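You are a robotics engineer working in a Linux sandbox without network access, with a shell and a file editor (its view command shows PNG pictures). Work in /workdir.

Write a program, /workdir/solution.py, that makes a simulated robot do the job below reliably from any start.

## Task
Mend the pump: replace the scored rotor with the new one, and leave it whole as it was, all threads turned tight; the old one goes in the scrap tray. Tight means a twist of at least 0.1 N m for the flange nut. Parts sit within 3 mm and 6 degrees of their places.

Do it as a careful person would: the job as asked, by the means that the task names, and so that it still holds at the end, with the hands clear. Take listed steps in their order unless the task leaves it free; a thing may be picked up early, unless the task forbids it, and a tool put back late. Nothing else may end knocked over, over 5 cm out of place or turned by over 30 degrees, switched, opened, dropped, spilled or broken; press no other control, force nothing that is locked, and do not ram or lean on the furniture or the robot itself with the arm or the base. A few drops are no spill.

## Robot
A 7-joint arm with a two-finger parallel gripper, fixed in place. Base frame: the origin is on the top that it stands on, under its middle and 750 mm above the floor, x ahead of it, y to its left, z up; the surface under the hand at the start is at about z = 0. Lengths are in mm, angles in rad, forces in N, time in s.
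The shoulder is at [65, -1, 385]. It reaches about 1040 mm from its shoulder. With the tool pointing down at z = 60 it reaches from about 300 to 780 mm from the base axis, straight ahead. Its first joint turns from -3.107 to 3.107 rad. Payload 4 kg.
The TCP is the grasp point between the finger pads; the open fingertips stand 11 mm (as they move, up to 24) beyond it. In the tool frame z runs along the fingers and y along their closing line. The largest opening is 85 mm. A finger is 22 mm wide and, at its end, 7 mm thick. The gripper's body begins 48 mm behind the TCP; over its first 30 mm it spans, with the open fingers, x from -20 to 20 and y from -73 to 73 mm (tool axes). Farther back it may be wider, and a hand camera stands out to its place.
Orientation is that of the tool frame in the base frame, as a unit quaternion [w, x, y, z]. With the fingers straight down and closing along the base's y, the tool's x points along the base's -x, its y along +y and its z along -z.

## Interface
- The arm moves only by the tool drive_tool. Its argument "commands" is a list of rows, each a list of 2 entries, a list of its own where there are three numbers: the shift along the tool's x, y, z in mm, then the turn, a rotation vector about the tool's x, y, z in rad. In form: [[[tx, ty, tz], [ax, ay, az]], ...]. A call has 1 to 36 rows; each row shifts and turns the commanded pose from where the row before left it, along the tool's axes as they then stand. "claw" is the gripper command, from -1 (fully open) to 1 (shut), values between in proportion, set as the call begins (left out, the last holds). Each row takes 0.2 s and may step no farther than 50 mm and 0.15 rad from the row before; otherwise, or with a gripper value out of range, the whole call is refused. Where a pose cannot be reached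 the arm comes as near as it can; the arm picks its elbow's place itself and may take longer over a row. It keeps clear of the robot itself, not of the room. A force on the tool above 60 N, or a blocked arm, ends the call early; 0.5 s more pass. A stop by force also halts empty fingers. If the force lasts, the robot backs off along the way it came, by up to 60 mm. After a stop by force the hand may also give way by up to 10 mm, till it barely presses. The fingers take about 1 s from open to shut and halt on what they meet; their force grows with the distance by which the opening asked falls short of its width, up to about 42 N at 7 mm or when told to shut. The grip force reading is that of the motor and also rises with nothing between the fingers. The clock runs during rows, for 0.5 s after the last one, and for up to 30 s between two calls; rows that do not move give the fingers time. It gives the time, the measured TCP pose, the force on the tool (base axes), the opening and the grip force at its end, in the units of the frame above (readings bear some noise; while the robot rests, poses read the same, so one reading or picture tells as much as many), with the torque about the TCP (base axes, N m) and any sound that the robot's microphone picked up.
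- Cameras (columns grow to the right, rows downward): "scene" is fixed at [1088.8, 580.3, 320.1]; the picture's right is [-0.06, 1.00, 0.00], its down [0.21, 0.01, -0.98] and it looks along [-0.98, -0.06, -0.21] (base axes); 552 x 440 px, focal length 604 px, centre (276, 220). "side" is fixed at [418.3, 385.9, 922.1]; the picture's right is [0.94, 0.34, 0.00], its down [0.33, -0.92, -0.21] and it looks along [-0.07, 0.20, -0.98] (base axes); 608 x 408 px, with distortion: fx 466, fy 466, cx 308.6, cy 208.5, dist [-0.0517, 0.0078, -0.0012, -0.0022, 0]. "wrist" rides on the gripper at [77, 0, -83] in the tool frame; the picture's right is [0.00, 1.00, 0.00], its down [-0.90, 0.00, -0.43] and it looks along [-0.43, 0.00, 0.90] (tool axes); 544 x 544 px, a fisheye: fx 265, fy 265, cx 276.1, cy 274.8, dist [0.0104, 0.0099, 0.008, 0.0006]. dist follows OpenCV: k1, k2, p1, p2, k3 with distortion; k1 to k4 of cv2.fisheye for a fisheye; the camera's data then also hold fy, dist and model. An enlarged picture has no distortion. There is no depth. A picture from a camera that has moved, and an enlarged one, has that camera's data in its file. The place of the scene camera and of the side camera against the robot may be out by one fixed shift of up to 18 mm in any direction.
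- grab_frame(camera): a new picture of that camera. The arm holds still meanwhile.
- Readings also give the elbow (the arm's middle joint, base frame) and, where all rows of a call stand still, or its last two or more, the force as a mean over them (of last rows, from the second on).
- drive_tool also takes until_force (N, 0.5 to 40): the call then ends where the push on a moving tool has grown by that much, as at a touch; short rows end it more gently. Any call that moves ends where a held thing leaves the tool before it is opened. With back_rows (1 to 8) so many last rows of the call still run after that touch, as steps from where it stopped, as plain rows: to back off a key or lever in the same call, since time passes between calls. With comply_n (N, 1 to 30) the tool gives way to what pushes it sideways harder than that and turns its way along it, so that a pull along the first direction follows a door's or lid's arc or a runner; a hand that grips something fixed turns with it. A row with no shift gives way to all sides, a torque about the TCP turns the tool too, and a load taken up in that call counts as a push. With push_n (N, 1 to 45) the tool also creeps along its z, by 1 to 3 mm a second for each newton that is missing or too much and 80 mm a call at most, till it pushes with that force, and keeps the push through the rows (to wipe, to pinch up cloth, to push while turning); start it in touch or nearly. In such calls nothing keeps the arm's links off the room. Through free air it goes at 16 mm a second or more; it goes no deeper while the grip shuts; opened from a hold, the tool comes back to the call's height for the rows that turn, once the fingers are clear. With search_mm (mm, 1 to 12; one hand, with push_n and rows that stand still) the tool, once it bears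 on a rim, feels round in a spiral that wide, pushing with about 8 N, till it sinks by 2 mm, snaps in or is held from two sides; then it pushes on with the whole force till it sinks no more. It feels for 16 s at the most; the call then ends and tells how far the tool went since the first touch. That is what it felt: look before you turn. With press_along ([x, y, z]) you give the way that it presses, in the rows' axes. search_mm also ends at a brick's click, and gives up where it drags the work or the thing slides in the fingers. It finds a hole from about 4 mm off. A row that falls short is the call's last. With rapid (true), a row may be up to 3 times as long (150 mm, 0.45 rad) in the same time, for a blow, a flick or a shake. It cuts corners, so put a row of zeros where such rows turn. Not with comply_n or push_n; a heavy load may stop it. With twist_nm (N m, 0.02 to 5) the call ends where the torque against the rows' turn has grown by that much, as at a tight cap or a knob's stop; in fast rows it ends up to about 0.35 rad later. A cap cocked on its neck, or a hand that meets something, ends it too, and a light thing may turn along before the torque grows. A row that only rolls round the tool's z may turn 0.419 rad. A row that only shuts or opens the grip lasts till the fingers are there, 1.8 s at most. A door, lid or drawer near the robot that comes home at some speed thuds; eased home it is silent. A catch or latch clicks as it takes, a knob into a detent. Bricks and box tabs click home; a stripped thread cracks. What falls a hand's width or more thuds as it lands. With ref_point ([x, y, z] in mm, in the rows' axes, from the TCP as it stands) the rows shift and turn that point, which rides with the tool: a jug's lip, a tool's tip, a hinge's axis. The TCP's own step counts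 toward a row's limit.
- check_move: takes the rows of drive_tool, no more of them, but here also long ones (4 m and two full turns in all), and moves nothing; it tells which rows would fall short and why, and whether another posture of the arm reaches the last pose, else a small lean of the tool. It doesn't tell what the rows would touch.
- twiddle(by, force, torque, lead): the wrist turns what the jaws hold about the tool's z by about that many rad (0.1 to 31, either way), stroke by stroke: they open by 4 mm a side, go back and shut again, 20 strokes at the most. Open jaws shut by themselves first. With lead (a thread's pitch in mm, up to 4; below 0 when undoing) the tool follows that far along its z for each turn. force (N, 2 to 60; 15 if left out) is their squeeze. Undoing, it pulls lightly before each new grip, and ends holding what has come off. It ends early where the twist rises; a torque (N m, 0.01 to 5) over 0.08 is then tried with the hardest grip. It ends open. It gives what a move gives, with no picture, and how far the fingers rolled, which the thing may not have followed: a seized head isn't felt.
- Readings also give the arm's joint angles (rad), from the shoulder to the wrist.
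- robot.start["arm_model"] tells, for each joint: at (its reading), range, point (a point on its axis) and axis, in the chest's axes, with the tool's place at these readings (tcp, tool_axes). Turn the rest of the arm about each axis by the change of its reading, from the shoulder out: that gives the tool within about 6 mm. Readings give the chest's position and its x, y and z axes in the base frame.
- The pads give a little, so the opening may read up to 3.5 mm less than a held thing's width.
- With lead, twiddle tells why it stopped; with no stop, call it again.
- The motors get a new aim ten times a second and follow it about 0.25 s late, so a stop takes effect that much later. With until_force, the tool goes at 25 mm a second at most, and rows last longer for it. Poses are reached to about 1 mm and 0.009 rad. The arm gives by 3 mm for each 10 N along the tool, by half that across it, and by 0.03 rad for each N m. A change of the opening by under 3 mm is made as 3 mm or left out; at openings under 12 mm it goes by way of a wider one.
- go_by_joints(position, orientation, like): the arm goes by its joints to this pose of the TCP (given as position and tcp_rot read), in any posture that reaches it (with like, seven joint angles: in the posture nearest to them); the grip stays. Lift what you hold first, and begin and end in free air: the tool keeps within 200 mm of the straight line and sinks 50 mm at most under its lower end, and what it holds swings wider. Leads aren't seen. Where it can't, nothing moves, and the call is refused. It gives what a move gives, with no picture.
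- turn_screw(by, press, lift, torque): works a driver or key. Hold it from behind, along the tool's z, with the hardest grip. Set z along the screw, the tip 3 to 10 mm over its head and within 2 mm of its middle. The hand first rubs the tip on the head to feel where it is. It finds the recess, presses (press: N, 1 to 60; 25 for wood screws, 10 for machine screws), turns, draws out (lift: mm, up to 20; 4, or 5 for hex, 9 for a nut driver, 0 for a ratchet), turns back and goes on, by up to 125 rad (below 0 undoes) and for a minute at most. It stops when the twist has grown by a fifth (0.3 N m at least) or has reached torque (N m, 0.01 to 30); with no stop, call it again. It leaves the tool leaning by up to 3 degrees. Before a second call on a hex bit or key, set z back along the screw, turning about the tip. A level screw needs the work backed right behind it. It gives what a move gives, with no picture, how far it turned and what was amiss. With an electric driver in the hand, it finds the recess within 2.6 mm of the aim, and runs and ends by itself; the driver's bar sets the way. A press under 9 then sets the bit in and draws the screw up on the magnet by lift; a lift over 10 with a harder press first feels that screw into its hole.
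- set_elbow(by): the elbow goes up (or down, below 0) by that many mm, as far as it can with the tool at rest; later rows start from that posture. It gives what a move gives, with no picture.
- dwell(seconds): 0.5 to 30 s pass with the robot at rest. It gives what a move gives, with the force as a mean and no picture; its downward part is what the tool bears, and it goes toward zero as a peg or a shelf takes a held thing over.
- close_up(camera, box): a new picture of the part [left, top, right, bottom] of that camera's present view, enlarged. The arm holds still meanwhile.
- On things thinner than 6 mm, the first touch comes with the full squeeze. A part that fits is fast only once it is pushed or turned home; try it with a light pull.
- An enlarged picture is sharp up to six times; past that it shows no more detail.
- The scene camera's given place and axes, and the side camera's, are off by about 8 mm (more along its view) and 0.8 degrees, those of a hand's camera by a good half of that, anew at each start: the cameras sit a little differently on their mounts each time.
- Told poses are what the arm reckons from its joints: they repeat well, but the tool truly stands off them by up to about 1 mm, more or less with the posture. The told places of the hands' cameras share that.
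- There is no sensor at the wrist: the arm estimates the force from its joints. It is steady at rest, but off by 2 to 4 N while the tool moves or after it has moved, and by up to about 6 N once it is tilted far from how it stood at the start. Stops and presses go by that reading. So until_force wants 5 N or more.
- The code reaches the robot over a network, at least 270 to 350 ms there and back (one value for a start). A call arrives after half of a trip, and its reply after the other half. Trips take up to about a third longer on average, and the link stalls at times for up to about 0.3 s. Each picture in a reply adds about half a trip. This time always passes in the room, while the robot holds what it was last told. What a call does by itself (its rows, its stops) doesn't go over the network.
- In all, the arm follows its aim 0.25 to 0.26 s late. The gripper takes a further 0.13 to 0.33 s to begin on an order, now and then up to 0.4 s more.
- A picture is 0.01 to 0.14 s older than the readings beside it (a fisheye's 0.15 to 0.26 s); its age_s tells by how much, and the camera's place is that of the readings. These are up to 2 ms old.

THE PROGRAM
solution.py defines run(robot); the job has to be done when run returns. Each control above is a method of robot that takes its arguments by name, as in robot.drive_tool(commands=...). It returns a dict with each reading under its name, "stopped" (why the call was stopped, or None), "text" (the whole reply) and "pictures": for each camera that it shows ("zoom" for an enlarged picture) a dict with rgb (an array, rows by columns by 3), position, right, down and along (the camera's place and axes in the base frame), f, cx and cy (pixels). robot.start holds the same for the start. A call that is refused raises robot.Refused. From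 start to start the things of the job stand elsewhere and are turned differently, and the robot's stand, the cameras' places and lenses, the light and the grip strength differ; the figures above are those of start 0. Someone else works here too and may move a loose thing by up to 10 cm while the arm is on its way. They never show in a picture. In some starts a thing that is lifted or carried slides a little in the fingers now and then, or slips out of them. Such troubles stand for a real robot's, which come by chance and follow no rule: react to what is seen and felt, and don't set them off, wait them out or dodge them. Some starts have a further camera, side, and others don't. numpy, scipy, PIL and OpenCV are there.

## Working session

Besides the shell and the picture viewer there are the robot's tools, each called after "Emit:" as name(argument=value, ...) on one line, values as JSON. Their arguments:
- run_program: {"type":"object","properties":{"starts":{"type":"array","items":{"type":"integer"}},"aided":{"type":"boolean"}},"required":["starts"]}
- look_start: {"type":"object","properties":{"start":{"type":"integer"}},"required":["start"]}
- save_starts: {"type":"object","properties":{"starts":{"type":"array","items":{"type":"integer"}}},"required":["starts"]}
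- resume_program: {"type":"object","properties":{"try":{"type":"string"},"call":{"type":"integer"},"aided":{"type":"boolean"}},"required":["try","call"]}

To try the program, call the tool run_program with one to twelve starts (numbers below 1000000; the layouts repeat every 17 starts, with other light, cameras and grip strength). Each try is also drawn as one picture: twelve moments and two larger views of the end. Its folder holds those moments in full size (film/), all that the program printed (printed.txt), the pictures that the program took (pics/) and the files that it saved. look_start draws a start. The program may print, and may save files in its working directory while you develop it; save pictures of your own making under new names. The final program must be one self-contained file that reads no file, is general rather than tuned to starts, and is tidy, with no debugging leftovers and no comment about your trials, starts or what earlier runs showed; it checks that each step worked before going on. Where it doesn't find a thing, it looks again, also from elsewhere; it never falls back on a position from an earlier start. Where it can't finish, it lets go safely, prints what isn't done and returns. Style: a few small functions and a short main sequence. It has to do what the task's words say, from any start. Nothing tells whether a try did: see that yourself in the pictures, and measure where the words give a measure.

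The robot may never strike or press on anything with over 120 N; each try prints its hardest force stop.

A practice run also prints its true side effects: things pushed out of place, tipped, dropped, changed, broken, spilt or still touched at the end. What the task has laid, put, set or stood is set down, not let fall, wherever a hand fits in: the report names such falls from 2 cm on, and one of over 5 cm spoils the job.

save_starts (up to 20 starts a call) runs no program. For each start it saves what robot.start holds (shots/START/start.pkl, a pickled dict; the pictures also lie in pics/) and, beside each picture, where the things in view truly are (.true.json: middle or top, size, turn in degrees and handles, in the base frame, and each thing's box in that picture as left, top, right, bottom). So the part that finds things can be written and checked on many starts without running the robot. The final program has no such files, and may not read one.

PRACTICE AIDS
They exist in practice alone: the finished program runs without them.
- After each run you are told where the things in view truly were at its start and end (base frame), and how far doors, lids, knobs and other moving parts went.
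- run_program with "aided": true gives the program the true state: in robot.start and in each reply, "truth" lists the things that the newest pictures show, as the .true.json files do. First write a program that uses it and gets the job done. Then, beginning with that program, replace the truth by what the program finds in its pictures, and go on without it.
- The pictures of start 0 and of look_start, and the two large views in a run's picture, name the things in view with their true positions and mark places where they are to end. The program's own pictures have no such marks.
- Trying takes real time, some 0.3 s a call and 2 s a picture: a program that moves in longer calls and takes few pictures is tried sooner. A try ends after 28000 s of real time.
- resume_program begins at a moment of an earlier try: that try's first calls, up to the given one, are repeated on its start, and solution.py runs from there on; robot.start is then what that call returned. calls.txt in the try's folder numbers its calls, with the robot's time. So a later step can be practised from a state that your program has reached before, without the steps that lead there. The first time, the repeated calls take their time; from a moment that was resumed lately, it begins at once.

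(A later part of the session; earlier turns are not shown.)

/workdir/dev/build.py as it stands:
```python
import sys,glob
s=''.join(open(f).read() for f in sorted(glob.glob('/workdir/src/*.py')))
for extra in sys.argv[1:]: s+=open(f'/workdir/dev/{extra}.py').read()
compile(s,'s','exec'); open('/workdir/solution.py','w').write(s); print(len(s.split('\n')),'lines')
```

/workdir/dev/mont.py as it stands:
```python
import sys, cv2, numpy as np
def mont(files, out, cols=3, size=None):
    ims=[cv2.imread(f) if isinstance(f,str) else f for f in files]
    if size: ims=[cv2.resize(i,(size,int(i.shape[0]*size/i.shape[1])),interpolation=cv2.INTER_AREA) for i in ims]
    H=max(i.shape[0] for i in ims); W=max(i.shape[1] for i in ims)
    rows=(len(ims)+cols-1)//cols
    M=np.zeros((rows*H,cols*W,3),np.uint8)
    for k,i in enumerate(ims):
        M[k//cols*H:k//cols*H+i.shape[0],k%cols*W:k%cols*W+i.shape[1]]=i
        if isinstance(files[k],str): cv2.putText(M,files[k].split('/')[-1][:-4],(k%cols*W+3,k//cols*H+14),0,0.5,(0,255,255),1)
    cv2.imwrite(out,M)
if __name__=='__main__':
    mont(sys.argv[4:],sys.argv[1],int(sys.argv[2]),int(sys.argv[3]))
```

```bash
cd /workdir; cat src/f_job.py
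```

```text
# ---------------------------------------------------------------- handling parts

def grasp_pose(part, back, side):
    """The hand, with these z and y axes, holding the part by what stands above its shoulder."""
    axis, target = part.where[:3, 2], np.eye(4)
    target[:3, :3] = np.transpose([np.cross(side, back), side, back])
    slant = np.arccos(np.clip(back @ axis, -1, 1))
    corner = apply(part.where, UP * part.shoulder) + max(11 - 14 * slant, -5) * np.cross(axis, side)
    target = pose(corner) @ target @ shift(11, 0, finger_reach(part.width))
    tips = [(x, y, -finger_reach(part.width)) for x in (-11, 11) for y in (-part.width, part.width)]
    sunk = part.footing()[2] + 1.5 - apply(target, tips)[:, 2].min()
    return target @ shift(z=max(sunk, 0) / back[2])


def grasps_along(bench, part):
    """Grasps along the part's axis, if that is steep enough, those near the usual heading first."""
    axis, folds = part.where[:3, 2], part.shape.folds
    sides = [(part.where @ spin(2 * np.pi * fold / folds))[:3, 0] for fold in range(folds)]
    grasps = [grasp_pose(part, axis * np.sign(axis[2]), side) for side in sides if abs(axis[2]) > 0.8]
    return sorted(grasps, key=lambda at: abs(wrap(yaw_of(at) - bench.heading)))


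def grasps_across(part, backs):
    """Grasps across the part's axis from these directions, first with the camera toward its top."""
    axis = part.where[:3, 2]
    return [grasp_pose(part, back, unit(np.cross(back, axis))) @ spin(half)
            for half in (0, np.pi) for back in backs if -0.35 < back @ axis < 0.99 or back[2] == 1]


def grasp_choices(bench, part):
    """Grasps in order of merit: along the part's axis, from straight above, leaning, off centre."""
    if part.shape is COVER and part.upturned:
        turns = [half + skew for skew in (0, -0.3, 0.3) for half in (0, np.pi)]
        return [part.where @ shift(z=4.5) @ FLIP @ spin(turn) @ tip(0.5) for turn in turns]
    along = grasps_along(bench, part)
    above = grasps_across(part, [UP]) if abs(part.where[2, 2]) < 0.99 else []
    leans = [down(UP, way, lean)[:3, 2] for lean in (0.3, 0.55) for way in np.arange(8) * np.pi / 4]
    off_centre = [at @ spin(turn) @ shift(x, 0, z) for z in (0, 3) for x in (-4, 4, -8, 8)
                  for turn in (0, -0.35, 0.35) for at in along]
    return along + above + grasps_across(part, leans) + off_centre


def clashes(points, at, width):
    """How many points are in the way of the hand as it shuts to a width or opens from it."""
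    local = apply(inv(at), points)
    return (in_hand(local, width) | in_hand(local, width + 13)).sum()


def plan_grasp(bench, part, grasps):
    """The first of the grasps in reach that has not failed, is clear and keeps to the free side."""
    points, to_pump = bench.obstacles(part), inv(bench.pump.where)
    limit = max(apply(to_pump, part.footing())[1] + 35, 100)

    def drawbacks(at):
        failures = sum(np.allclose(at, old, atol=np.array([0.25, 0.25, 0.25, 10])) for old in bench.failed)
        overhang = apply(to_pump @ at, [(110, 0, 83), (0, 0, 250)])[:, 1].max() - limit
        return 30 * failures + clashes(points, at, part.width) + max(overhang, 0)

    grasps = list(filter(bench.hand.reaches, grasps))
    if not grasps:
        raise Mishap('it is out of reach')
    return min(grasps, key=drawbacks)


def approach(bench, part, grasps):
    """Brings the open fingers round the part, noting on the way where the table is free."""
    hand, target = bench.hand, plan_grasp(bench, part, grasps)
    bench.survey()
    bench.failed.append(target)
    hand.open(part.width + 13)
    bench.travel(target @ shift(z=35))
    if hand.go(target, step=5, touch=10):
        raise Mishap('the fingers met something on the way down')
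    return bench.failed.pop()


def take(bench, part, preferred=()):
    bench.failed.append(approach(bench, part, [*preferred, *grasp_choices(bench, part)]))
    bench.hand.hold(part)
    bench.failed.pop()


def resting_pose(hand, place, heading, lean):
    """The hand with this heading and lean, its load just resting on a place."""
    attitude = down((0, 0, 0), heading, lean)
    return pose(place - hand.load.shape.footing(attitude @ hand.grasp)) @ attitude


def set_down(bench, target, back_off=0):
    """Lowers the load till it bears, lets go and draws back so far along the fingers."""
    hand = bench.hand
    bench.travel(shift(z=35) @ target)
    if hand.go(shift(z=10) @ target, step=5, touch=10):
        raise Mishap('something is in the way of setting it down')
    hand.go(shift(z=-7) @ target, step=1.5, touch=6)
    hand.open(hand.opening + 14)
    if back_off:
        hand.go(hand.tool @ shift(z=back_off), step=4)


def put_aside(bench):
    """Sets the load on free table, turned as near to upright as the hand can lean."""
    hand, load, points = bench.hand, bench.hand.load, bench.obstacles(bench.hand.load)
    slant = np.arctan2(hand.grasp[0, 2], hand.grasp[2, 2])
    wish, room, lean, back_off = (20, -230, 0), 80, min(abs(slant), 1.15), 0
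    if abs(slant) < 0.2:
        along = np.clip(apply(inv(bench.pump.where), load.footing())[0], -50, 50)
        wish, room, lean = (1.6 * along, -90, 0), max(load.shape.radius + 12, 45), slant
    elif -2.6 < slant < 0:  # It points away from the camera: lay it down to be taken the other way round.
        lean = 0
    elif load.shape is COVER and slant > 2:  # Stand it on one end and draw the fingers from under it.
        lean, back_off = 1.45, 75
    for spot in bench.free_spots(wish, room):
        heading = hand.azimuth(spot) + back_off / 250 if lean > 0.2 else bench.heading
        target = resting_pose(hand, apply(down(spot, heading), (0.6 * back_off, 0, 0)), heading, lean)
        if hand.reaches(target @ shift(z=back_off)) and not clashes(points, target, hand.opening):
            return set_down(bench, target, back_off)
    raise Mishap('there is no free table to set it on')


def free_hand(bench):
    """Puts aside what is held. If that fails, lowers it where it is till it bears, and lets go."""
    hand = bench.hand
    try:
        if hand.load:
            put_aside(bench)
    except Mishap:
        if hand.load:
            hand.go(shift(z=-hand.load.footing()[2] - 7) @ hand.tool, step=3, touch=6)
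            hand.open(hand.opening + 14)


def line_up(bench, seat, height):
    """Holds the load so high over its seat; gives the hand's pose at which it will be seated."""
    hand = bench.hand
    turn = bench.heading + yaw_of(hand.grasp) - yaw_of(seat)
    seat = seat @ spin(turn - wrap(turn, hand.load.shape.folds))
    bench.travel(shift(z=height) @ seat @ inv(hand.grasp))
    hand.check_load()
    if tilt_of(hand.grasp) > 0.2:
        raise Mishap('it has tipped in the fingers')
    target = seat @ inv(hand.grasp)
    hand.go(shift(z=height) @ target)
    return target


def insert(bench, part, seat, height):
    """Takes a part and pushes it home from above; one that can't be held straight is stood up."""
    hand = bench.hand
    take(bench, part)
    if tilt_of(hand.grasp) > 0.2:
        return put_aside(bench)
    for _ in range(3):
        target = line_up(bench, seat, height)
        hand.go(shift(z=-13) @ target, step=1.5, touch=18)
        if part.where[2, 3] < seat[2, 3] + 2:
            return hand.open(part.width + 14)
    raise Mishap('it does not go home')


def pursue(bench, part, done=lambda: True, step=None):
    """Repeats a step, looking for the part afresh each time, until it is seen to be done."""
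    mishaps, doubt = 0, False
    for _ in range(24):
        try:
            free_hand(bench)
            bench.locate(part, doubt)
            if done():
                return
            doubt = False
            step()
        except Mishap as mishap:
            print(f'{part.name}: {mishap}')
            mishaps, doubt = mishaps + 1, True
            if mishaps == 8:
                break
    raise Mishap(f'the {part.name} did not get to its place')


# ---------------------------------------------------------------- the job's steps

def find_pump(bench):
    """Finds the pump from high up, swinging round if need be, and faces it from its free side."""
    hand = bench.hand
    high, axis = shift(z=380 - hand.tool[2, 3]) @ hand.tool, pose(hand.shoulder)
    lookouts = [axis @ spin(angle) @ inv(axis) @ high for angle in (0, -0.5, 0, 0.5, -0.3, -1, 0.3, 1)]
    for where in bench.sightings(bench.pump, lookouts):
        bench.travel(bench.lookout(where[:3, 3], 380))
        view = hand.look(apply(where, 40 * UP), 140)
        footings = [where[:3, 3] * [1, 1, 0]]
        where, share = bench.pick_out([view], bench.pump, PUMP.turns([0]), footings, 40)
        if share > LIKELY:
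            break
    else:
        raise Mishap('the pump is nowhere to be seen')
    view = hand.look()
    turned = [pose([*where[:2, 3], 0]) @ spin(yaw_of(where) + half) for half in (0, np.pi)]
    sides = [apply(at, grid((0, -190, 0), 20, 5)) for at in turned]
    free = [is_table(view.plan(side, 5))[view.shows(side)].mean() for side in sides]
    bench.pump.where = turned[int(free[1] > free[0])]
    bench.heading = yaw_of(bench.pump.where) - np.pi / 2
    bench.travel(bench.lookout(where[:3, 3], 380))


def calibrate_camera(bench):
    """Looks at the pump from several poses, to learn its true pose and the camera's."""
    hand, pump, views, sightings = bench.hand, bench.pump, [], []
    for x, z, turn in ((-40, 260, 0), (0, 200, 2.8), (0, 125, 2.8), (0, 125, 1.4), (45, 125, 0), (-45, 125, 0)):
        target = down(apply(pump.where, (x, 0, z)), bench.heading + turn)
        bench.travel(target)
        view = hand.look(apply(pump.where, 40 * UP), 110)
        footings = [pump.footing() + z * UP for z in (-10, 0, 10)]
        where, share = recognise([view], pump, search([view], PUMP, [pump.where], footings, 30))
        if share > SURE:
            views.append(view)
            sightings.append(where)
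            pump.where = pose([*where[:2, 3], 0]) @ spin(yaw_of(where))
    if len(views) < 5:
        raise Mishap('the pump cannot be made out from near')
    for _ in range(3):
        hand.mount, pump.where, spread = solve_mount(views, sightings)
        sightings = [fit([view], PUMP, pump.where, (5, 5, 5, 0.005, 0.005, 0.05), 2)[0] for view in views]
    if spread > 1:
        raise Mishap('the looks at the pump do not agree')
    bench.heading = yaw_of(pump.where) - np.pi / 2
    bench.cover.where, bench.old.where = pump.where @ shift(z=BODY_TOP), pump.where @ shift(z=ROTOR_SEAT)
    for nut, x in zip(bench.nuts, STUDS):
        nut.where = pump.where @ shift(x, 0, COVER_TOP)


def find_rotor_and_tray(bench):
    for part in (bench.new, bench.tray):
        pursue(bench, part)


def on_stud(bench, nut):
    centred = any(apart(nut.where, bench.pump.where @ shift(x)) < 2 for x in STUDS)
    return centred and nut.where[2, 3] > COVER_TOP - 2 and tilt_of(nut.where) < 0.2


def take_off(bench, part):
    """Takes a nut or the cover off the pump and stands it on the table."""
    hand = bench.hand

    def step():
        if part.shape is NUT and on_stud(bench, part):
            approach(bench, part, grasps_along(bench, part))
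            if 'come off' not in hand.twiddle(-31):
                part.where = shift(z=hand.tool[2, 3] - NUT_HANG - part.where[2, 3]) @ part.where
                return
            part.where = hand.tool @ shift(z=-NUT_HANG) @ spin(np.pi / 2)
            hand.hold(part)
            hand.go(shift(z=6) @ hand.tool)
            hand.check_load()
        else:
            take(bench, part)
        put_aside(bench)

    pursue(bench, part, lambda: part.where[2, 3] < 2.5 and tilt_of(part.where) < 0.07, step)


def take_off_nuts(bench):
    for nut in bench.nuts:
        take_off(bench, nut)


def take_off_cover(bench):
    take_off(bench, bench.cover)


def scrap_old_rotor(bench):
    """Sets the scored rotor in the tray, the hand leaning so as to reach that far."""
    hand, rotor, tray = bench.hand, bench.old, bench.tray

    def step():
        heading = hand.azimuth(tray.footing())
        leaning = grasps_across(rotor, [down(UP, heading, 0.5)[:3, 2]])[:1]
        take(bench, rotor, leaning if tilt_of(rotor.where) < 0.2 else [])
        bench.travel(down(tray.footing() + 115 * UP, heading, 0.5) @ shift(x=-30))
        view = hand.look(tray.footing(), 200)
        where, share = recognise([view], tray, search([view], TRAY, TRAY.turns([0]), [tray.footing()], 110))
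        if share < LIKELY:
            raise Mishap('the tray is not where it was')
        tray.where = where
        place = apply(down(where[:3, 3], heading), (-12, 0, TRAY_FLOOR))
        set_down(bench, resting_pose(hand, place, heading, 0.5))

    def done():
        if apart(rotor.where, bench.pump.where) > 60:
            bench.locate(tray)
        inside = abs(apply(inv(tray.where), rotor.footing())) < (55, 60, TRAY_FLOOR + 4)
        return inside.all()

    pursue(bench, rotor, done, step)


def meshing_seat(bench):
    """The pose in which a rotor meshes with the outer ring as that now lies."""
    pump, ring = bench.pump.where, bench.ring
    bench.travel(bench.vantage(pump[:3, 3], -45))
    view = bench.hand.look(apply(pump, UP * BODY_TOP), 40)
    guesses = search([view], RING, RING.turns([0]), [apply(pump, UP * (BODY_TOP - 1))], 5)
    where, share = recognise([view], ring, guesses)
    if share > LIKELY:
        ring.where = where
    if ring.where is None:
        raise Mishap('the outer ring cannot be made out')
    local = inv(pump) @ ring.where
    meshing_side = np.pi if local[0, 3] > 0 else 0
    return pump @ shift(z=ROTOR_SEAT) @ spin(wrap(yaw_of(local) - meshing_side, 7) * 7 / 6)


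def fit_new_rotor(bench):
    def step():
        seat = meshing_seat(bench)
        bench.locate(bench.new)
        insert(bench, bench.new, seat, 28)

    pursue(bench, bench.new, lambda: sits(bench.new, bench.pump.where @ shift(z=ROTOR_SEAT)), step)


def fit_cover(bench):
    seat = bench.pump.where @ shift(z=BODY_TOP)
    pursue(bench, bench.cover, lambda: sits(bench.cover, seat), lambda: insert(bench, bench.cover, seat, 48))


def start_nut(bench, nut, stud):
    """Takes a loose nut and sets it on the end of a stud; tells whether it is ready to be turned."""
    hand = bench.hand
    take(bench, nut)
    if tilt_of(hand.grasp) > 0.2:
        return put_aside(bench)
    target = line_up(bench, stud, 14)
    if norm(hand.grasp[:2, 3]) > 1.5 or tilt_of(hand.grasp) > 0.08:
        raise Mishap('it is off the axis of the fingers')
    if not hand.go(shift(z=3) @ target, step=0.7, touch=5):
        raise Mishap('it did not meet the stud')
    hand.load = None
    return True


def fit_nut(bench, nut, x):
    """Runs a nut down its stud and tightens it, with a torque that the grip can bear."""
    hand, stud, tight = bench.hand, bench.pump.where @ shift(x, 0, COVER_TOP), False

    def step():
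        nonlocal tight
        if tight:
            tight = False
            return take_off(bench, nut)
        if on_stud(bench, nut):
            approach(bench, nut, grasps_along(bench, nut))
        elif not start_nut(bench, nut, stud):
            return
        torque = float(np.clip(0.006 * hand.strength, 0.14, 0.24))
        tight = all('torque' in hand.twiddle(by, torque=torque) for by in (31, 1))
        nut.where = shift(z=max(hand.tool[2, 3] - NUT_HANG - COVER_TOP, 0)) @ stud

    pursue(bench, nut, lambda: tight and sits(nut, stud), step)


def fit_nuts(bench):
    for nut, x in zip(bench.nuts, STUDS):
        fit_nut(bench, nut, x)


def clear_hand(bench):
    """Sets down whatever is still held and lifts the hand away."""
    try:
        free_hand(bench)
        bench.hand.go(shift(z=max(220 - bench.hand.tool[2, 3], 1)) @ bench.hand.tool)
    except Mishap as mishap:
        print(f'The hand is not clear: {mishap}')


STEPS = [find_pump, calibrate_camera, find_rotor_and_tray, take_off_nuts, take_off_cover,
         scrap_old_rotor, fit_new_rotor, fit_cover, fit_nuts]


def run(robot):
    bench, to_do = Bench(Hand(robot)), list(STEPS)
    try:
        while to_do:
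            to_do[0](bench)
            to_do.pop(0)
        print('The pump is mended.')
    except (Mishap, robot.Refused) as trouble:
        names = ', '.join(step.__name__.replace('_', ' ') for step in to_do)
        print(f'Stopped, as {trouble}. Not done: {names}.')
    clear_hand(bench)
```

```bash
cd /workdir; ls runs | tail -60 | tr '\n' ' '; cat dev/tr.sh; cat dev/debug.py; cat dev/drop.py; cat dev/L.py; ls shots | tr '\n' ' '
```

```text
017_start0 017_start1 017_start10 017_start12 017_start13 017_start15 017_start16 017_start2 017_start3 017_start5 017_start7 017_start8 018_start0 018_start1 018_start10 018_start12 018_start3 018_start5 018_start7 018_start8 019_start12 020_start5 021_start10 022_start7 023_start3 024_start8 025_start0 026_start0 027_start1 028_start5 029_start0 030_start0 031_start1026 031_start1127 031_start117 031_start1228 031_start218 031_start319 031_start420 031_start521 031_start622 031_start723 031_start824 031_start925 033_start824 034_start824 035_start2000 035_start2001 035_start2002 035_start2003 035_start2004 035_start2005 035_start2006 035_start2007 035_start2008 035_start2009 035_start2010 035_start2011 037_start2008 038_start2008 #!/bin/bash
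# run t0 t1
awk -v a=$2 -v b=$3 '$1>=a && $1<=b' /workdir/runs/$1/trace.txt | sed -e 's/the force on the tool changed by as much as was asked.*/TOUCH/' -e 's/; the commanded pose is now the measured one//' -e 's/ cpu [0-9]*//' | cut -c1-${4:-150}


# ======== development instrumentation (not part of the final file)
import pickle as _pk, time as _tm, traceback as _tb
_LOG, _T0, _CLK = [], _tm.process_time(), [0]
def _f(T):
    return 'None' if T is None else '[%.1f %.1f %.1f y%.1f t%.1f]' % (*T[:3, 3], np.degrees(yaw_of(T)), np.degrees(tilt_of(T)))
_B = [None]
def _rel(T):
    b = _B[0]
    return _f(T if T is None or b is None or b.pump.where is None else inv(b.pump.where) @ T)
_TXT = []
def _p(*a):
    _TXT.append('%.0f ' % _CLK[0] + ' '.join(str(x) for x in a))
_print = print
def print(*a):
    _p('!!', *a); _print('%.0f' % _CLK[0], *a)
_note = Hand.note
_N, _J = [0], []
def _note2(self, reply):
    _CLK[0] = reply['clock']; _J.append((_N[0], *np.round(reply['joint angles'], 2).tolist(), *np.round(reply['position']).tolist()))
    try: return _note(self, reply)
    finally:
        if reply['stopped'] or 'rolled' in reply['text'] or 'reach' in reply['text']:
            _p('   call', _N[0], _rel(self.tool), 'F', reply['force'], 'w', reply['width'], reply['grip_force'], reply['stopped'], [l for l in reply['text'].split('\n') if 'rolled' in l or 'reach' in l])
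Hand.note = _note2
_look = Hand.look
def _look2(self, *a):
    v = _look(self, *a); v.id = len(_LOG)
    pic = dict(v.picture); pic['rgb'] = cv2.imencode('.jpg', v.rgb, [cv2.IMWRITE_JPEG_QUALITY, 97, cv2.IMWRITE_JPEG_SAMPLING_FACTOR, 0x111111])[1]
    _LOG.append(dict(pic=pic, tool=v.tool, w=v.opening, mount=self.mount.copy(), call=_N[0], res=[]))
    return v
Hand.look = _look2
_rec = recognise
def recognise(views, part, guesses):
    r = _rec(views, part, guesses)
    _p('  see', part.name, [v.id for v in views], 'n', len(guesses), _rel(r[0]), '%.2f' % r[1], 'cpu %.0f' % (_tm.process_time() - _T0), 'call', _N[0])
    _LOG[views[-1].id]['res'].append((part.name, r, [v.id for v in views], *_S))
    return r
_S, _search = [None, None], search
def search(views, shape, turns, footings, span):
    _S[:] = footings, span
    return _search(views, shape, turns, footings, span)
def _wrap(cls, name, after):
    f = getattr(cls, name) if cls else globals()[name]
    def g(*a, **k):
        r = f(*a, **k); after(r, *a); return r
    setattr(cls, name, g) if cls else globals().__setitem__(name, g)
_wrap(Bench, '__init__', lambda r, b, h: _B.__setitem__(0, b))
_wrap(Hand, 'check_load', lambda r, h: _p('  grasp', _f(h.grasp)))
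_wrap(Hand, 'hold', lambda r, h, p: _p(' hold', p.name, _f(h.grasp), 'w', h.opening, h.strength, 'call', _N[0]))
_wrap(None, 'solve_mount', lambda r, *a: _p('  mount', r[0].round(3), _f(r[1]), '%.2f' % r[2]))
_wrap(None, 'pursue', lambda r, b, p, *a: _p('DONE', p.name, 'call', _N[0]))
_wrap(None, 'plan_grasp', lambda r, b, p, *a: _p('  plan', _rel(r), 'in part', _f(inv(p.where) @ r), 'call', _N[0]))
_wrap(Hand, 'jaws', lambda r, h, w: w or _p('  shut', r['width'], r['grip_force'], r['force'], _rel(h.tool)))
class _Robot:
    def __init__(s, r): s.r, s.start, s.Refused = r, r.start, r.Refused
    def __getattr__(s, n):
        def call(**k):
            _N[0] += 1
            return getattr(s.r, n)(**k)
        return call
_run = run
def run(robot):
    try: _run(_Robot(robot))
    except Exception: print(_tb.format_exc())
    _print('cpu %.0f' % (_tm.process_time() - _T0))
    open('joints.txt', 'w').write('\n'.join(map(str, _J)) + '\n')
    open('trace.txt', 'w').write('\n'.join(_TXT) + '\n')
    _pk.dump((_LOG, None if _B[0] is None else _B[0].pump.where), open('log.pkl', 'wb'))


# ======== practice only: let go of loads at random points of their way
_rng = [None]; _dropped = set(); _plan = [None]; _P_DROP = 0.4
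_travel = Bench.travel
def _travel2(self, target):
    hand = self.hand
    if _rng[0] is None: _rng[0] = np.random.default_rng(int(abs(hand.lens.rgb.astype(float).sum())) % 2**31)
    if hand.load:
        key = (hand.load.name, sum('DONE' in t for t in _TXT))
        if key not in _dropped:
            _dropped.add(key)
            if _rng[0].random() < _P_DROP:
                _plan[0] = _rng[0].uniform(0.1, 1) * (apart(hand.tool, target) + 60)
    try: _travel(self, target)
    finally: _plan[0] = None
Bench.travel = _travel2
_go = Hand.go
def _go2(self, target, step=35, touch=0):
    if _plan[0] is not None and self.load:
        d = norm(target[:3, 3] - self.aim[:3, 3])
        if d < _plan[0]: _plan[0] -= d
        else:
            rows = self.rows_to(target, step); n = max(1, int(len(rows) * _plan[0] / d)); _plan[0] = None
            for i in range(0, n, 36): self.note(self.robot.drive_tool(commands=rows[i:min(n, i + 36)]))
            _p(' DROP', self.load.name, _rel(self.load.where), 'call', _N[0])
            self.load = None
            self.note(self.robot.drive_tool(commands=(rows[n:n + 2] or [STILL]), claw=1 - 2 * (self.opening + 12) / 85))
            self.aim = self.tool
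            raise Mishap('dropped on purpose')
    return _go(self, target, step, touch)
Hand.go = _go2
import sys,pickle
sys.path.insert(0,'/workdir/dev')
from mont import mont
for f in ('a_geometry','b_parts','c_vision'): exec(compile(open(f'/workdir/src/{f}.py').read(),f,'exec'))
np.set_printoptions(suppress=True,linewidth=200,precision=2)
class Log:
    def __init__(s,name):
        s.L,s.P=pickle.load(open(f'/workdir/runs/{name}/log.pkl','rb')); s.name=name
    def v(s,i,mount=None):
        e=s.L[i]; pic=dict(e['pic']); pic['rgb']=cv2.imdecode(pic['rgb'],1)
        return View(pic,e['tool'],e['w'],e['mount'] if mount is None else mount)
    def rel(s,T):
        if T is None: return 'None'
        T=inv(s.P)@T
        return '[%.1f %.1f %.1f y%.1f t%.1f]' % (*T[:3, 3], np.degrees(yaw_of(T)), np.degrees(tilt_of(T)))
    def im(s,i,size=544,over=True):
        v=s.v(i); items=[(SH[n.rstrip(' 12')],r[0]) for n,r,*_ in s.L[i]['res'] if r[0] is not None] if over else []
        im=draw(v,items); im=cv2.resize(im,(size,size),interpolation=cv2.INTER_AREA)
        cv2.putText(im,f'{s.name} #{i} '+' '.join('%.2f'%r[1][1] for r in s.L[i]['res']),(4,16),0,0.5,(0,255,255),1); return im
SH={'pump':PUMP,'nut':NUT,'cover':COVER,'new rotor':ROTOR,'scored rotor':ROTOR,'outer ring':RING,'scrap tray':TRAY}
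def draw(v,items,k=2):
    im=cv2.resize(v.rgb[:,:,::-1],None,fx=k,fy=k,interpolation=cv2.INTER_CUBIC)
    for sh,T in items:
        P,_=v.outline(sh,T); Q=v.match(sh,T,0.35)[0]
        for S,c in((P,(255,0,255)),(Q,(0,255,0))):
            if len(S):
                for u in v.project(apply(T,S)): cv2.circle(im,tuple(np.round(((u+0.5)*k-0.5)*16).astype(int)),14*k,c,-1,cv2.LINE_AA,4)
    return im
0 1 10 11 12 13 14 15 16 2 2002 2003 2004 2006 2007 2008 2009 2010 2011 3 4 5 6 7 8 824 9 
```

```bash
cd /workdir; for r in 2002 2011 2004 2009 2007 2010; do echo == $r; grep -n "DROP\|DONE\|!!" runs/035_start$r/trace.txt | cut -c1-140 | head -40; done
```

```text
== 2002
14:74 DONE new rotor call 45
17:96 DONE scrap tray call 59
33:394 DONE nut 1 call 122
49:666 DONE nut 2 call 182
54:688  DROP cover [-5.7 -41.0 84.9 y-180.0 t0.1] call 196
55:690 !! cover: dropped on purpose
60:731 !! cover: the fingers met something on the way down
65:770 !! cover: the fingers met something on the way down
70:810 !! cover: the fingers met something on the way down
75:850 !! cover: the fingers met something on the way down
80:890 !! cover: the fingers met something on the way down
85:930 !! cover: the fingers met something on the way down
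90:970 !! cover: the fingers met something on the way down
91:970 !! Stopped, as the cover did not get to its place. Not done: take off cover, scrap old rotor, fit new rotor, fit cover, fit nuts.
== 2011
14:79 DONE new rotor call 45
17:103 DONE scrap tray call 59
31:346  DROP nut 1 [-61.4 -31.5 64.4 y-154.0 t0.4] call 108
32:347 !! nut 1: dropped on purpose
40:423 DONE nut 1 call 144
56:721 DONE nut 2 call 206
61:744  DROP cover [-0.5 -14.0 84.6 y-179.9 t0.0] call 220
62:746 !! cover: dropped on purpose
67:784 !! cover: the fingers met something on the way down
72:825 !! cover: the fingers met something on the way down
77:866 !! cover: the fingers met something on the way down
82:902 !! cover: the fingers met something on the way down
87:943 !! cover: the fingers met something on the way down
92:984 !! cover: the fingers met something on the way down
97:1020 !! cover: the fingers met something on the way down
98:1020 !! Stopped, as the cover did not get to its place. Not done: take off cover, scrap old rotor, fit new rotor, fit cover, fit nuts.
== 2004
14:76 DONE new rotor call 45
17:98 DONE scrap tray call 59
33:391 DONE nut 1 call 122
47:637  DROP nut 2 [45.3 -15.2 63.2 y-140.1 t0.3] call 169
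48:638 !! nut 2: dropped on purpose
53:694 !! nut 2: the arm fell short
58:744 !! nut 2: the arm fell short
63:793 !! nut 2: the arm fell short
68:842 !! nut 2: the arm fell short
73:891 !! nut 2: the arm fell short
78:939 !! nut 2: the arm fell short
83:989 !! nut 2: the arm fell short
84:989 !! Stopped, as the nut 2 did not get to its place. Not done: take off nuts, take off cover, scrap old rotor, fit new rotor, fit cover
== 2009
14:79 DONE new rotor call 45
17:102 DONE scrap tray call 59
33:370 DONE nut 1 call 121
49:666 DONE nut 2 call 183
56:710 DONE cover call 209
61:738  DROP scored rotor [69.3 4.8 59.7 y-0.1 t0.3] call 224
62:739 !! scored rotor: dropped on purpose
73:842 DONE scored rotor call 284
84:912 DONE new rotor call 323
92:967 DONE cover call 352
109:1251 DONE nut 1 call 410
114:1275  DROP nut 2 [62.1 -41.3 60.7 y59.8 t0.3] call 424
115:1277 !! nut 2: dropped on purpose
120:1330 !! nut 2: the fingers met something on the way down
125:1387 !! nut 2: the fingers met something on the way down
130:1443 !! nut 2: the fingers met something on the way down
135:1498 !! nut 2: the fingers met something on the way down
140:1552 !! nut 2: the fingers met something on the way down
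145:1602 !! nut 2: the fingers met something on the way down
150:1655 !! nut 2: the fingers met something on the way down
151:1655 !! Stopped, as the nut 2 did not get to its place. Not done: fit nuts.
== 2007
14:77 DONE new rotor call 45
17:100 DONE scrap tray call 59
31:348  DROP nut 1 [-83.5 -93.3 48.7 y-0.8 t0.5] call 110
32:349 !! nut 1: dropped on purpose
35:382 DONE nut 1 call 125
41:401 !! nut 2: it slipped out of the fingers
58:722 DONE nut 2 call 208
63:742  DROP cover [-0.7 0.1 72.8 y0.0 t0.0] call 221
64:744 !! cover: dropped on purpose
72:797 DONE cover call 256
77:828  DROP scored rotor [181.2 15.9 51.4 y0.1 t0.3] call 272
78:829 !! scored rotor: dropped on purpose
82:873 DONE scored rotor call 300
89:912  DROP new rotor [55.9 -190.0 14.2 y76.0 t0.2] call 324
90:914 !! new rotor: dropped on purpose
99:969 !! new rotor: it slipped out of the fingers
115:1152 !! new rotor: it slipped out of the fingers
126:1281 !! new rotor: there is no free table to set it on
138:1412 !! new rotor: there is no free table to set it on
150:1541 !! new rotor: there is no free table to set it on
162:1673 !! new rotor: there is no free table to set it on
174:1804 !! new rotor: there is no free table to set it on
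175:1804 !! Stopped, as the new rotor did not get to its place. Not done: fit new rotor, fit cover, fit nuts.
== 2010
14:78 DONE new rotor call 45
17:101 DONE scrap tray call 59
33:370 DONE nut 1 call 121
47:648  DROP nut 2 [81.1 -95.1 50.5 y-0.0 t0.2] call 172
48:649 !! nut 2: dropped on purpose
51:682 DONE nut 2 call 187
58:725 DONE cover call 213
63:750  DROP scored rotor [0.0 0.4 49.3 y0.0 t0.0] call 227
64:752 !! scored rotor: dropped on purpose
76:864 DONE scored rotor call 279
83:909  DROP new rotor [-28.2 9.5 60.2 y2.3 t0.1] call 304
84:910 !! new rotor: dropped on purpose
105:1114 !! new rotor: there is no free table to set it on
115:1193 !! new rotor: there is no free table to set it on
125:1269 !! new rotor: there is no free table to set it on
135:1345 !! new rotor: there is no free table to set it on
145:1425 !! new rotor: there is no free table to set it on
155:1504 !! new rotor: there is no free table to set it on
165:1584 !! new rotor: there is no free table to set it on
166:1584 !! Stopped, as the new rotor did not get to its place. Not done: fit new rotor, fit cover, fit nuts.
```

```bash
cd /workdir; python3 dev/mkresume.py 035_start2002:197:take_off_cover: 035_start2011:221:take_off_cover: 035_start2004:170:take_off_nuts: 035_start2009:425:fit_nuts: 035_start2007:325:fit_new_rotor: 035_start2010:305:fit_new_rotor: 035_start2008:497:fit_nuts: 031_start824:198:take_off_cover: 2>&1 | cut -c1-400; sed -i 's/for _ in range(24):/for _ in range(10):/' solution.py; grep -n "DROP\|DONE\|!!" runs/035_start2008/trace.txt | cut -c1-140
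```

```text
1278 lines
035_start2002:197:take_off_cover: 689.8 {'cover': '[-5.7 -41.0 84.9 y0.0 t0.0]', 'scored rotor': '[0.0 0.0 13.0 y0.0 t0.0]', 'nut 1': '[-82.3 -93.5 -1.0 y0.1 t0.2]', 'nut 2': '[45.1 -95.9 -1.0 y0.1 t0.2]', 'new rotor': '[-148.2 15.2 4.0 y43.7 t0.9]', 'scrap tray': '[200.0 20.1 -0.0 y179.9 t0.0]', 'pump': '[0.0 0.0 0.0 y0.0 t0.0]'}
035_start2011:221:take_off_cover: 745.7 {'cover': '[-0.5 -14.0 84.6 y-0.0 t0.0]', 'scored rotor': '[-0.0 0.0 13.0 y-0.0 t0.0]', 'nut 1': '[-84.4 -93.3 0.1 y59.7 t0.2]', 'nut 2': '[77.5 -95.6 -0.7 y60.1 t0.3]', 'new rotor': '[-258.1 47.3 0.2 y30.2 t0.2]', 'scrap tray': '[200.1 19.8 0.0 y-180.0 t0.0]', 'pump': '[-0.0 0.0 0.0 y-0.0 t0.0]'}
035_start2004:170:take_off_nuts: 638.5 {'cover': '[0.0 0.0 36.0 y-0.0 t0.0]', 'scored rotor': '[0.0 0.0 13.0 y-0.0 t0.0]', 'nut 1': '[-77.9 -93.5 -1.1 y59.9 t0.4]', 'nut 2': '[45.3 -15.2 63.2 y-0.0 t0.0]', 'new rotor': '[-248.3 179.6 -0.1 y53.7 t0.2]', 'scrap tray': '[200.0 20.2 0.0 y-0.0 t0.0]', 'pump': '[0.0 0.0 0.0 y-0.0 t0.0]'}
035_start2009:425:fit_nuts: 1277.0 {'cover': '[0.4 -0.3 36.4 y0.2 t0.3]', 'scored rotor': '[185.0 14.1 4.5 y-162.6 t2.6]', 'nut 1': '[-50.5 0.6 43.9 y44.6 t0.5]', 'nut 2': '[62.1 -41.3 60.7 y0.0 t0.0]', 'new rotor': '[-0.1 0.0 13.8 y60.2 t0.2]', 'scrap tray': '[200.1 19.3 -0.0 y0.0 t0.0]', 'outer ring': '[-2.8 0.1 35.0 y-51.3 t0.0]', 'pump': '[0.0 -0.0 0.0 y0.0 t0.0]'}
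035_start2007:325:fit_new_rotor: 913.5 {'cover': '[-41.2 -165.0 -0.7 y-179.8 t0.2]', 'scored rotor': '[181.1 14.4 4.5 y68.4 t0.1]', 'nut 1': '[-82.9 -91.8 -2.3 y-60.0 t1.0]', 'nut 2': '[81.2 -93.0 -1.7 y59.9 t0.8]', 'new rotor': '[55.9 -190.0 14.2 y-0.0 t0.0]', 'scrap tray': '[199.9 19.7 0.0 y0.1 t0.0]', 'outer ring': '[-3.3 0.1 35.0 y-51.5 t0.0]', 'pump': '[0.0 0.0 0.0 y-0.0 t0.0]'}
035_start2010:305:fit_new_rotor: 910.3 {'cover': '[-1.4 -131.6 0.1 y-180.0 t0.1]', 'scored rotor': '[189.1 18.1 5.1 y120.0 t0.3]', 'nut 1': '[-77.9 -95.3 -0.6 y-0.4 t0.4]', 'nut 2': '[81.0 -110.9 -0.1 y-29.5 t0.3]', 'new rotor': '[-28.2 9.5 60.2 y-0.0 t0.0]', 'scrap tray': '[200.1 21.0 0.0 y-0.1 t0.0]', 'outer ring': '[-2.9 0.3 35.0 y-51.7 t0.0]', 'pump': '[0.0 0.0 0.0 y-0.0 t0.0]'}
035_start2008:497:fit_nuts: 1282.2 {'cover': '[0.2 -0.3 36.0 y0.2 t0.2]', 'scored rotor': '[177.1 13.6 7.2 y66.7 t35.1]', 'nut 1': '[-73.6 -159.2 7.4 y105.3 t103.5]', 'nut 2': '[77.3 -95.7 -1.1 y59.6 t0.5]', 'new rotor': '[0.1 0.2 13.2 y-0.1 t0.1]', 'scrap tray': '[200.3 20.5 0.0 y0.1 t0.0]', 'outer ring': '[-2.9 -0.0 35.0 y-0.2 t0.0]', 'pump': '[0.0 0.0 0.0 y-0.0 t0.0]'}
031_start824:198:take_off_cover: 677.1 {'cover': '[-0.1 0.4 35.8 y-180.0 t0.1]', 'scored rotor': '[0.0 0.0 13.0 y-0.0 t0.0]', 'nut 1': '[-81.5 -94.4 -1.6 y-0.3 t0.5]', 'nut 2': '[81.8 -94.8 -1.4 y59.5 t0.5]', 'new rotor': '[-210.8 104.8 0.3 y-18.3 t0.1]', 'scrap tray': '[200.1 20.1 -0.0 y-180.0 t0.0]', 'pump': '[0.0 0.0 0.0 y-0.0 t0.0]'}
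14:74 DONE new rotor call 45
17:96 DONE scrap tray call 59
31:344  DROP nut 1 [-75.0 -96.3 49.7 y0.3 t0.5] call 110
32:346 !! nut 1: dropped on purpose
48:522 DONE nut 1 call 179
64:798 DONE nut 2 call 241
71:840 DONE cover call 267
76:869  DROP scored rotor [111.9 8.9 59.6 y59.8 t0.4] call 282
77:870 !! scored rotor: dropped on purpose
89:987 DONE scored rotor call 349
96:1026  DROP new rotor [-125.2 -49.6 15.0 y24.6 t0.1] call 373
97:1028 !! new rotor: dropped on purpose
109:1109 DONE new rotor call 420
117:1160 DONE cover call 448
122:1188  DROP nut 1 [-45.2 -29.5 60.4 y2.6 t0.1] call 463
123:1189 !! nut 1: dropped on purpose
150:1564 !! nut 1: the arm fell short
157:1654 DONE nut 1 call 595
162:1677  DROP nut 2 [57.9 -27.5 61.6 y119.6 t0.1] call 609
163:1678 !! nut 2: dropped on purpose
169:1723 !! nut 2: the arm fell short
193:2074 DONE nut 2 call 721
194:2074 !! The pump is mended.
```

Emit:
resume_program(try="035_start2002", call=197)

```text
start 2002: the program ran to its end; ended at 769 s after 51 calls; force stops 0; side effects: none; picture: runs/039_start2002/film.png
truly, at the start (base frame, mm): new rotor middle [246.0, 479.0, 37.0], turned 149.0 degrees; pump cover middle [361.0, 573.0, 49.0], turned 45.0 degrees; flange nut middle [325.0, 537.0, 51.0], turned 45.0 degrees; flange nut middle [396.0, 608.0, 51.0], turned 45.0 degrees; scored rotor middle [361.0, 573.0, 46.0], turned 45.0 degrees; pump scrap top [488.0, 728.0, 4.0], turned 45.0 degrees; yellow flat connector middle [103.0, 223.0, 8.0], turned -45.0 degrees; blue flat connector middle [68.0, 258.0, 8.0], turned -45.0 degrees; red flat connector middle [32.0, 294.0, 8.0], turned -45.0 degrees
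truly, at the end (base frame, mm): outer rotor middle [359.0, 571.0, 29.0], turned 45.0 degrees; new rotor middle [246.0, 479.0, 37.0], turned 149.0 degrees; pump cover middle [472.0, 427.0, 13.0], turned 45.0 degrees; flange nut middle [369.0, 448.0, 5.0], turned -75.0 degrees; flange nut middle [461.0, 537.0, 5.0], turned -135.0 degrees; scored rotor middle [361.0, 573.0, 46.0], turned 45.0 degrees; pump scrap top [488.0, 728.0, 4.0], turned 45.0 degrees; scrap tray middle [488.0, 728.0, 16.0], turned 45.0 degrees
765 The pump is mended.
cpu 7
```

Emit:
resume_program(try="035_start2011", call=221)

```text
start 2011: the program ran to its end; ended at 828 s after 51 calls; force stops 0; side effects: none; picture: runs/040_start2011/film.png
truly, at the start (base frame, mm): new rotor middle [110.0, 388.0, 33.0], turned -45.0 degrees; pump cover middle [325.0, 537.0, 49.0], turned 45.0 degrees; flange nut middle [290.0, 502.0, 51.0], turned 45.0 degrees; flange nut middle [361.0, 573.0, 51.0], turned 45.0 degrees; scored rotor middle [325.0, 537.0, 46.0], turned 45.0 degrees; pump scrap top [452.0, 693.0, 4.0], turned 45.0 degrees
truly, at the end (base frame, mm): outer rotor middle [323.0, 535.0, 29.0], turned 45.0 degrees; new rotor middle [110.0, 388.0, 33.0], turned -45.0 degrees; pump cover middle [436.0, 388.0, 13.0], turned 45.0 degrees; flange nut middle [331.0, 412.0, 5.0], turned -15.0 degrees; flange nut middle [448.0, 525.0, 5.0], turned -75.0 degrees; scored rotor middle [325.0, 538.0, 46.0], turned 45.0 degrees; pump scrap top [452.0, 693.0, 4.0], turned 45.0 degrees; scrap tray middle [452.0, 693.0, 16.0], turned 45.0 degrees; leaflet middle [123.0, 673.0, 133.0], turned 35.0 degrees
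824 The pump is mended.
cpu 7
```

Emit:
resume_program(try="035_start2004", call=170)

```text
start 2004: the program ran to its end; ended at 733 s after 43 calls; force stops 0; side effects: none; picture: runs/041_start2004/film.png
truly, at the start (base frame, mm): new rotor middle [462.0, 329.0, 33.0], turned -6.0 degrees; pump cover middle [710.0, 150.0, 49.0], turned 0.0 degrees; flange nut middle [660.0, 150.0, 51.0], turned 0.0 degrees; flange nut middle [760.0, 150.0, 51.0], turned 0.0 degrees; scored rotor middle [710.0, 150.0, 46.0], turned 0.0 degrees; pump scrap top [910.0, 170.0, 4.0], turned 0.0 degrees; red flat connector middle [281.0, 185.0, 8.0], turned -90.0 degrees; blue flat connector middle [281.0, 135.0, 8.0], turned -90.0 degrees; yellow flat connector middle [281.0, 85.0, 8.0], turned -90.0 degrees; leaflet middle [748.0, 401.0, 133.0], turned 4.0 degrees
truly, at the end (base frame, mm): new rotor middle [462.0, 329.0, 33.0], turned -6.0 degrees; pump cover middle [710.0, 150.0, 49.0], turned 0.0 degrees; flange nut middle [632.0, 56.0, 5.0], turned -120.0 degrees; flange nut middle [785.0, 82.0, 5.0], turned 31.0 degrees; scored rotor middle [710.0, 150.0, 46.0], turned 0.0 degrees; pump scrap top [910.0, 170.0, 4.0], turned 0.0 degrees; scrap tray middle [910.0, 170.0, 16.0], turned 0.0 degrees; leaflet middle [748.0, 401.0, 133.0], turned 4.0 degrees
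730 The pump is mended.
cpu 187
```

Emit:
resume_program(try="035_start2009", call=425)

```text
start 2009: the program ran to its end; ended at 2120 s after 159 calls; force stops 0; side effects: none; picture: runs/042_start2009/film.png
truly, at the start (base frame, mm): new rotor middle [102.0, 463.0, 33.0], turned -82.0 degrees; pump cover middle [290.0, 502.0, 49.0], turned 45.0 degrees; flange nut middle [255.0, 467.0, 51.0], turned 45.0 degrees; flange nut middle [325.0, 537.0, 51.0], turned 45.0 degrees; scored rotor middle [290.0, 502.0, 46.0], turned 45.0 degrees; pump scrap top [417.0, 658.0, 4.0], turned 45.0 degrees; scrap tray middle [417.0, 658.0, 16.0], turned 45.0 degrees; leaflet middle [57.0, 627.0, 133.0], turned 44.0 degrees
truly, at the end (base frame, mm): new rotor middle [290.0, 502.0, 46.0], turned -75.0 degrees; pump cover middle [290.0, 502.0, 49.0], turned 45.0 degrees; flange nut middle [255.0, 467.0, 51.0], turned 79.0 degrees; flange nut middle [346.0, 526.0, 11.0], turned -73.0 degrees; scored rotor middle [411.0, 644.0, 37.0], turned 62.0 degrees; pump scrap top [417.0, 658.0, 4.0], turned 45.0 degrees; leaflet middle [57.0, 627.0, 133.0], turned 44.0 degrees; scrap tray middle [417.0, 658.0, 16.0], turned 45.0 degrees; blue flat connector middle [-3.0, 188.0, 8.0], turned -45.0 degrees; red flat connector middle [-39.0, 223.0, 8.0], turned -45.0 degrees; yellow flat connector middle [32.0, 152.0, 8.0], turned -45.0 degrees
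2118 Stopped, as the nut 1 did not get to its place. Not done: fit nuts.
cpu 8
```

Emit:
resume_program(try="035_start2007", call=325)

```text
start 2007: the program ran to its end; ended at 1400 s after 223 calls; force stops 0; side effects: none; picture: runs/043_start2007/film.png
truly, at the start (base frame, mm): new rotor middle [500.0, 443.0, 33.0], turned 1.0 degrees; pump cover middle [325.0, 537.0, 49.0], turned 45.0 degrees; flange nut middle [290.0, 502.0, 51.0], turned 45.0 degrees; flange nut middle [361.0, 573.0, 51.0], turned 45.0 degrees; scored rotor middle [325.0, 537.0, 46.0], turned 45.0 degrees; pump scrap top [452.0, 693.0, 4.0], turned 45.0 degrees
truly, at the end (base frame, mm): outer rotor middle [323.0, 536.0, 29.0], turned 45.0 degrees; new rotor middle [325.0, 538.0, 46.0], turned -15.0 degrees; pump cover middle [413.0, 392.0, 13.0], turned 45.0 degrees; flange nut middle [332.0, 413.0, 5.0], turned 105.0 degrees; flange nut middle [442.0, 533.0, 5.0], turned -76.0 degrees; scored rotor middle [443.0, 676.0, 37.0], turned 53.0 degrees; pump scrap top [452.0, 693.0, 4.0], turned 45.0 degrees; leaflet middle [135.0, 592.0, 133.0], turned 43.0 degrees; scrap tray middle [452.0, 693.0, 16.0], turned 45.0 degrees
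954 new rotor: it slipped out of the fingers
1028 new rotor: it slipped out of the fingers
1397 The pump is mended.
cpu 187
```

Emit:
resume_program(try="035_start2010", call=305)

```text
start 2010: the program ran to its end; ended at 1213 s after 140 calls; force stops 0; side effects: none; picture: runs/044_start2010/film.png
truly, at the start (base frame, mm): new rotor middle [110.0, 438.0, 33.0], turned 69.0 degrees; pump cover middle [325.0, 537.0, 49.0], turned 45.0 degrees; flange nut middle [290.0, 502.0, 51.0], turned 45.0 degrees; flange nut middle [361.0, 573.0, 51.0], turned 45.0 degrees; scored rotor middle [325.0, 537.0, 46.0], turned 45.0 degrees; pump scrap top [452.0, 693.0, 4.0], turned 45.0 degrees; leaflet middle [149.0, 712.0, 133.0], turned 42.0 degrees; blue flat connector middle [32.0, 223.0, 8.0], turned -45.0 degrees; red flat connector middle [-3.0, 258.0, 8.0], turned -45.0 degrees; yellow flat connector middle [67.0, 188.0, 8.0], turned -45.0 degrees
truly, at the end (base frame, mm): outer rotor middle [323.0, 536.0, 29.0], turned 46.0 degrees; new rotor middle [325.0, 538.0, 46.0], turned 46.0 degrees; pump cover middle [417.0, 443.0, 13.0], turned 45.0 degrees; flange nut middle [337.0, 415.0, 5.0], turned 105.0 degrees; flange nut middle [461.0, 516.0, 5.0], turned -45.0 degrees; scored rotor middle [447.0, 683.0, 37.0], turned 45.0 degrees; pump scrap top [452.0, 693.0, 4.0], turned 45.0 degrees; leaflet middle [149.0, 712.0, 133.0], turned 42.0 degrees; scrap tray middle [452.0, 693.0, 16.0], turned 45.0 degrees
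1210 The pump is mended.
cpu 117
```

Emit:
resume_program(try="031_start824", call=198)

```text
start 824: the program ran to its end; ended at 841 s after 74 calls; force stops 0; side effects: none; picture: runs/045_start824/film.png
truly, at the start (base frame, mm): new rotor middle [-4.0, 427.0, 33.0], turned -153.0 degrees; pump cover middle [219.0, 502.0, 49.0], turned 45.0 degrees; flange nut middle [184.0, 467.0, 51.0], turned 45.0 degrees; flange nut middle [254.0, 537.0, 51.0], turned 45.0 degrees; scored rotor middle [219.0, 502.0, 46.0], turned 45.0 degrees; pump scrap top [346.0, 658.0, 4.0], turned 45.0 degrees
truly, at the end (base frame, mm): outer rotor middle [217.0, 500.0, 29.0], turned 45.0 degrees; new rotor middle [-4.0, 427.0, 33.0], turned -153.0 degrees; pump cover middle [481.0, 383.0, 13.0], turned -121.0 degrees; flange nut middle [228.0, 377.0, 5.0], turned -135.0 degrees; flange nut middle [344.0, 493.0, 5.0], turned 105.0 degrees; scored rotor middle [219.0, 502.0, 46.0], turned 45.0 degrees; pump scrap top [346.0, 658.0, 4.0], turned 45.0 degrees; scrap tray middle [346.0, 658.0, 16.0], turned 45.0 degrees
837 The pump is mended.
cpu 59
```

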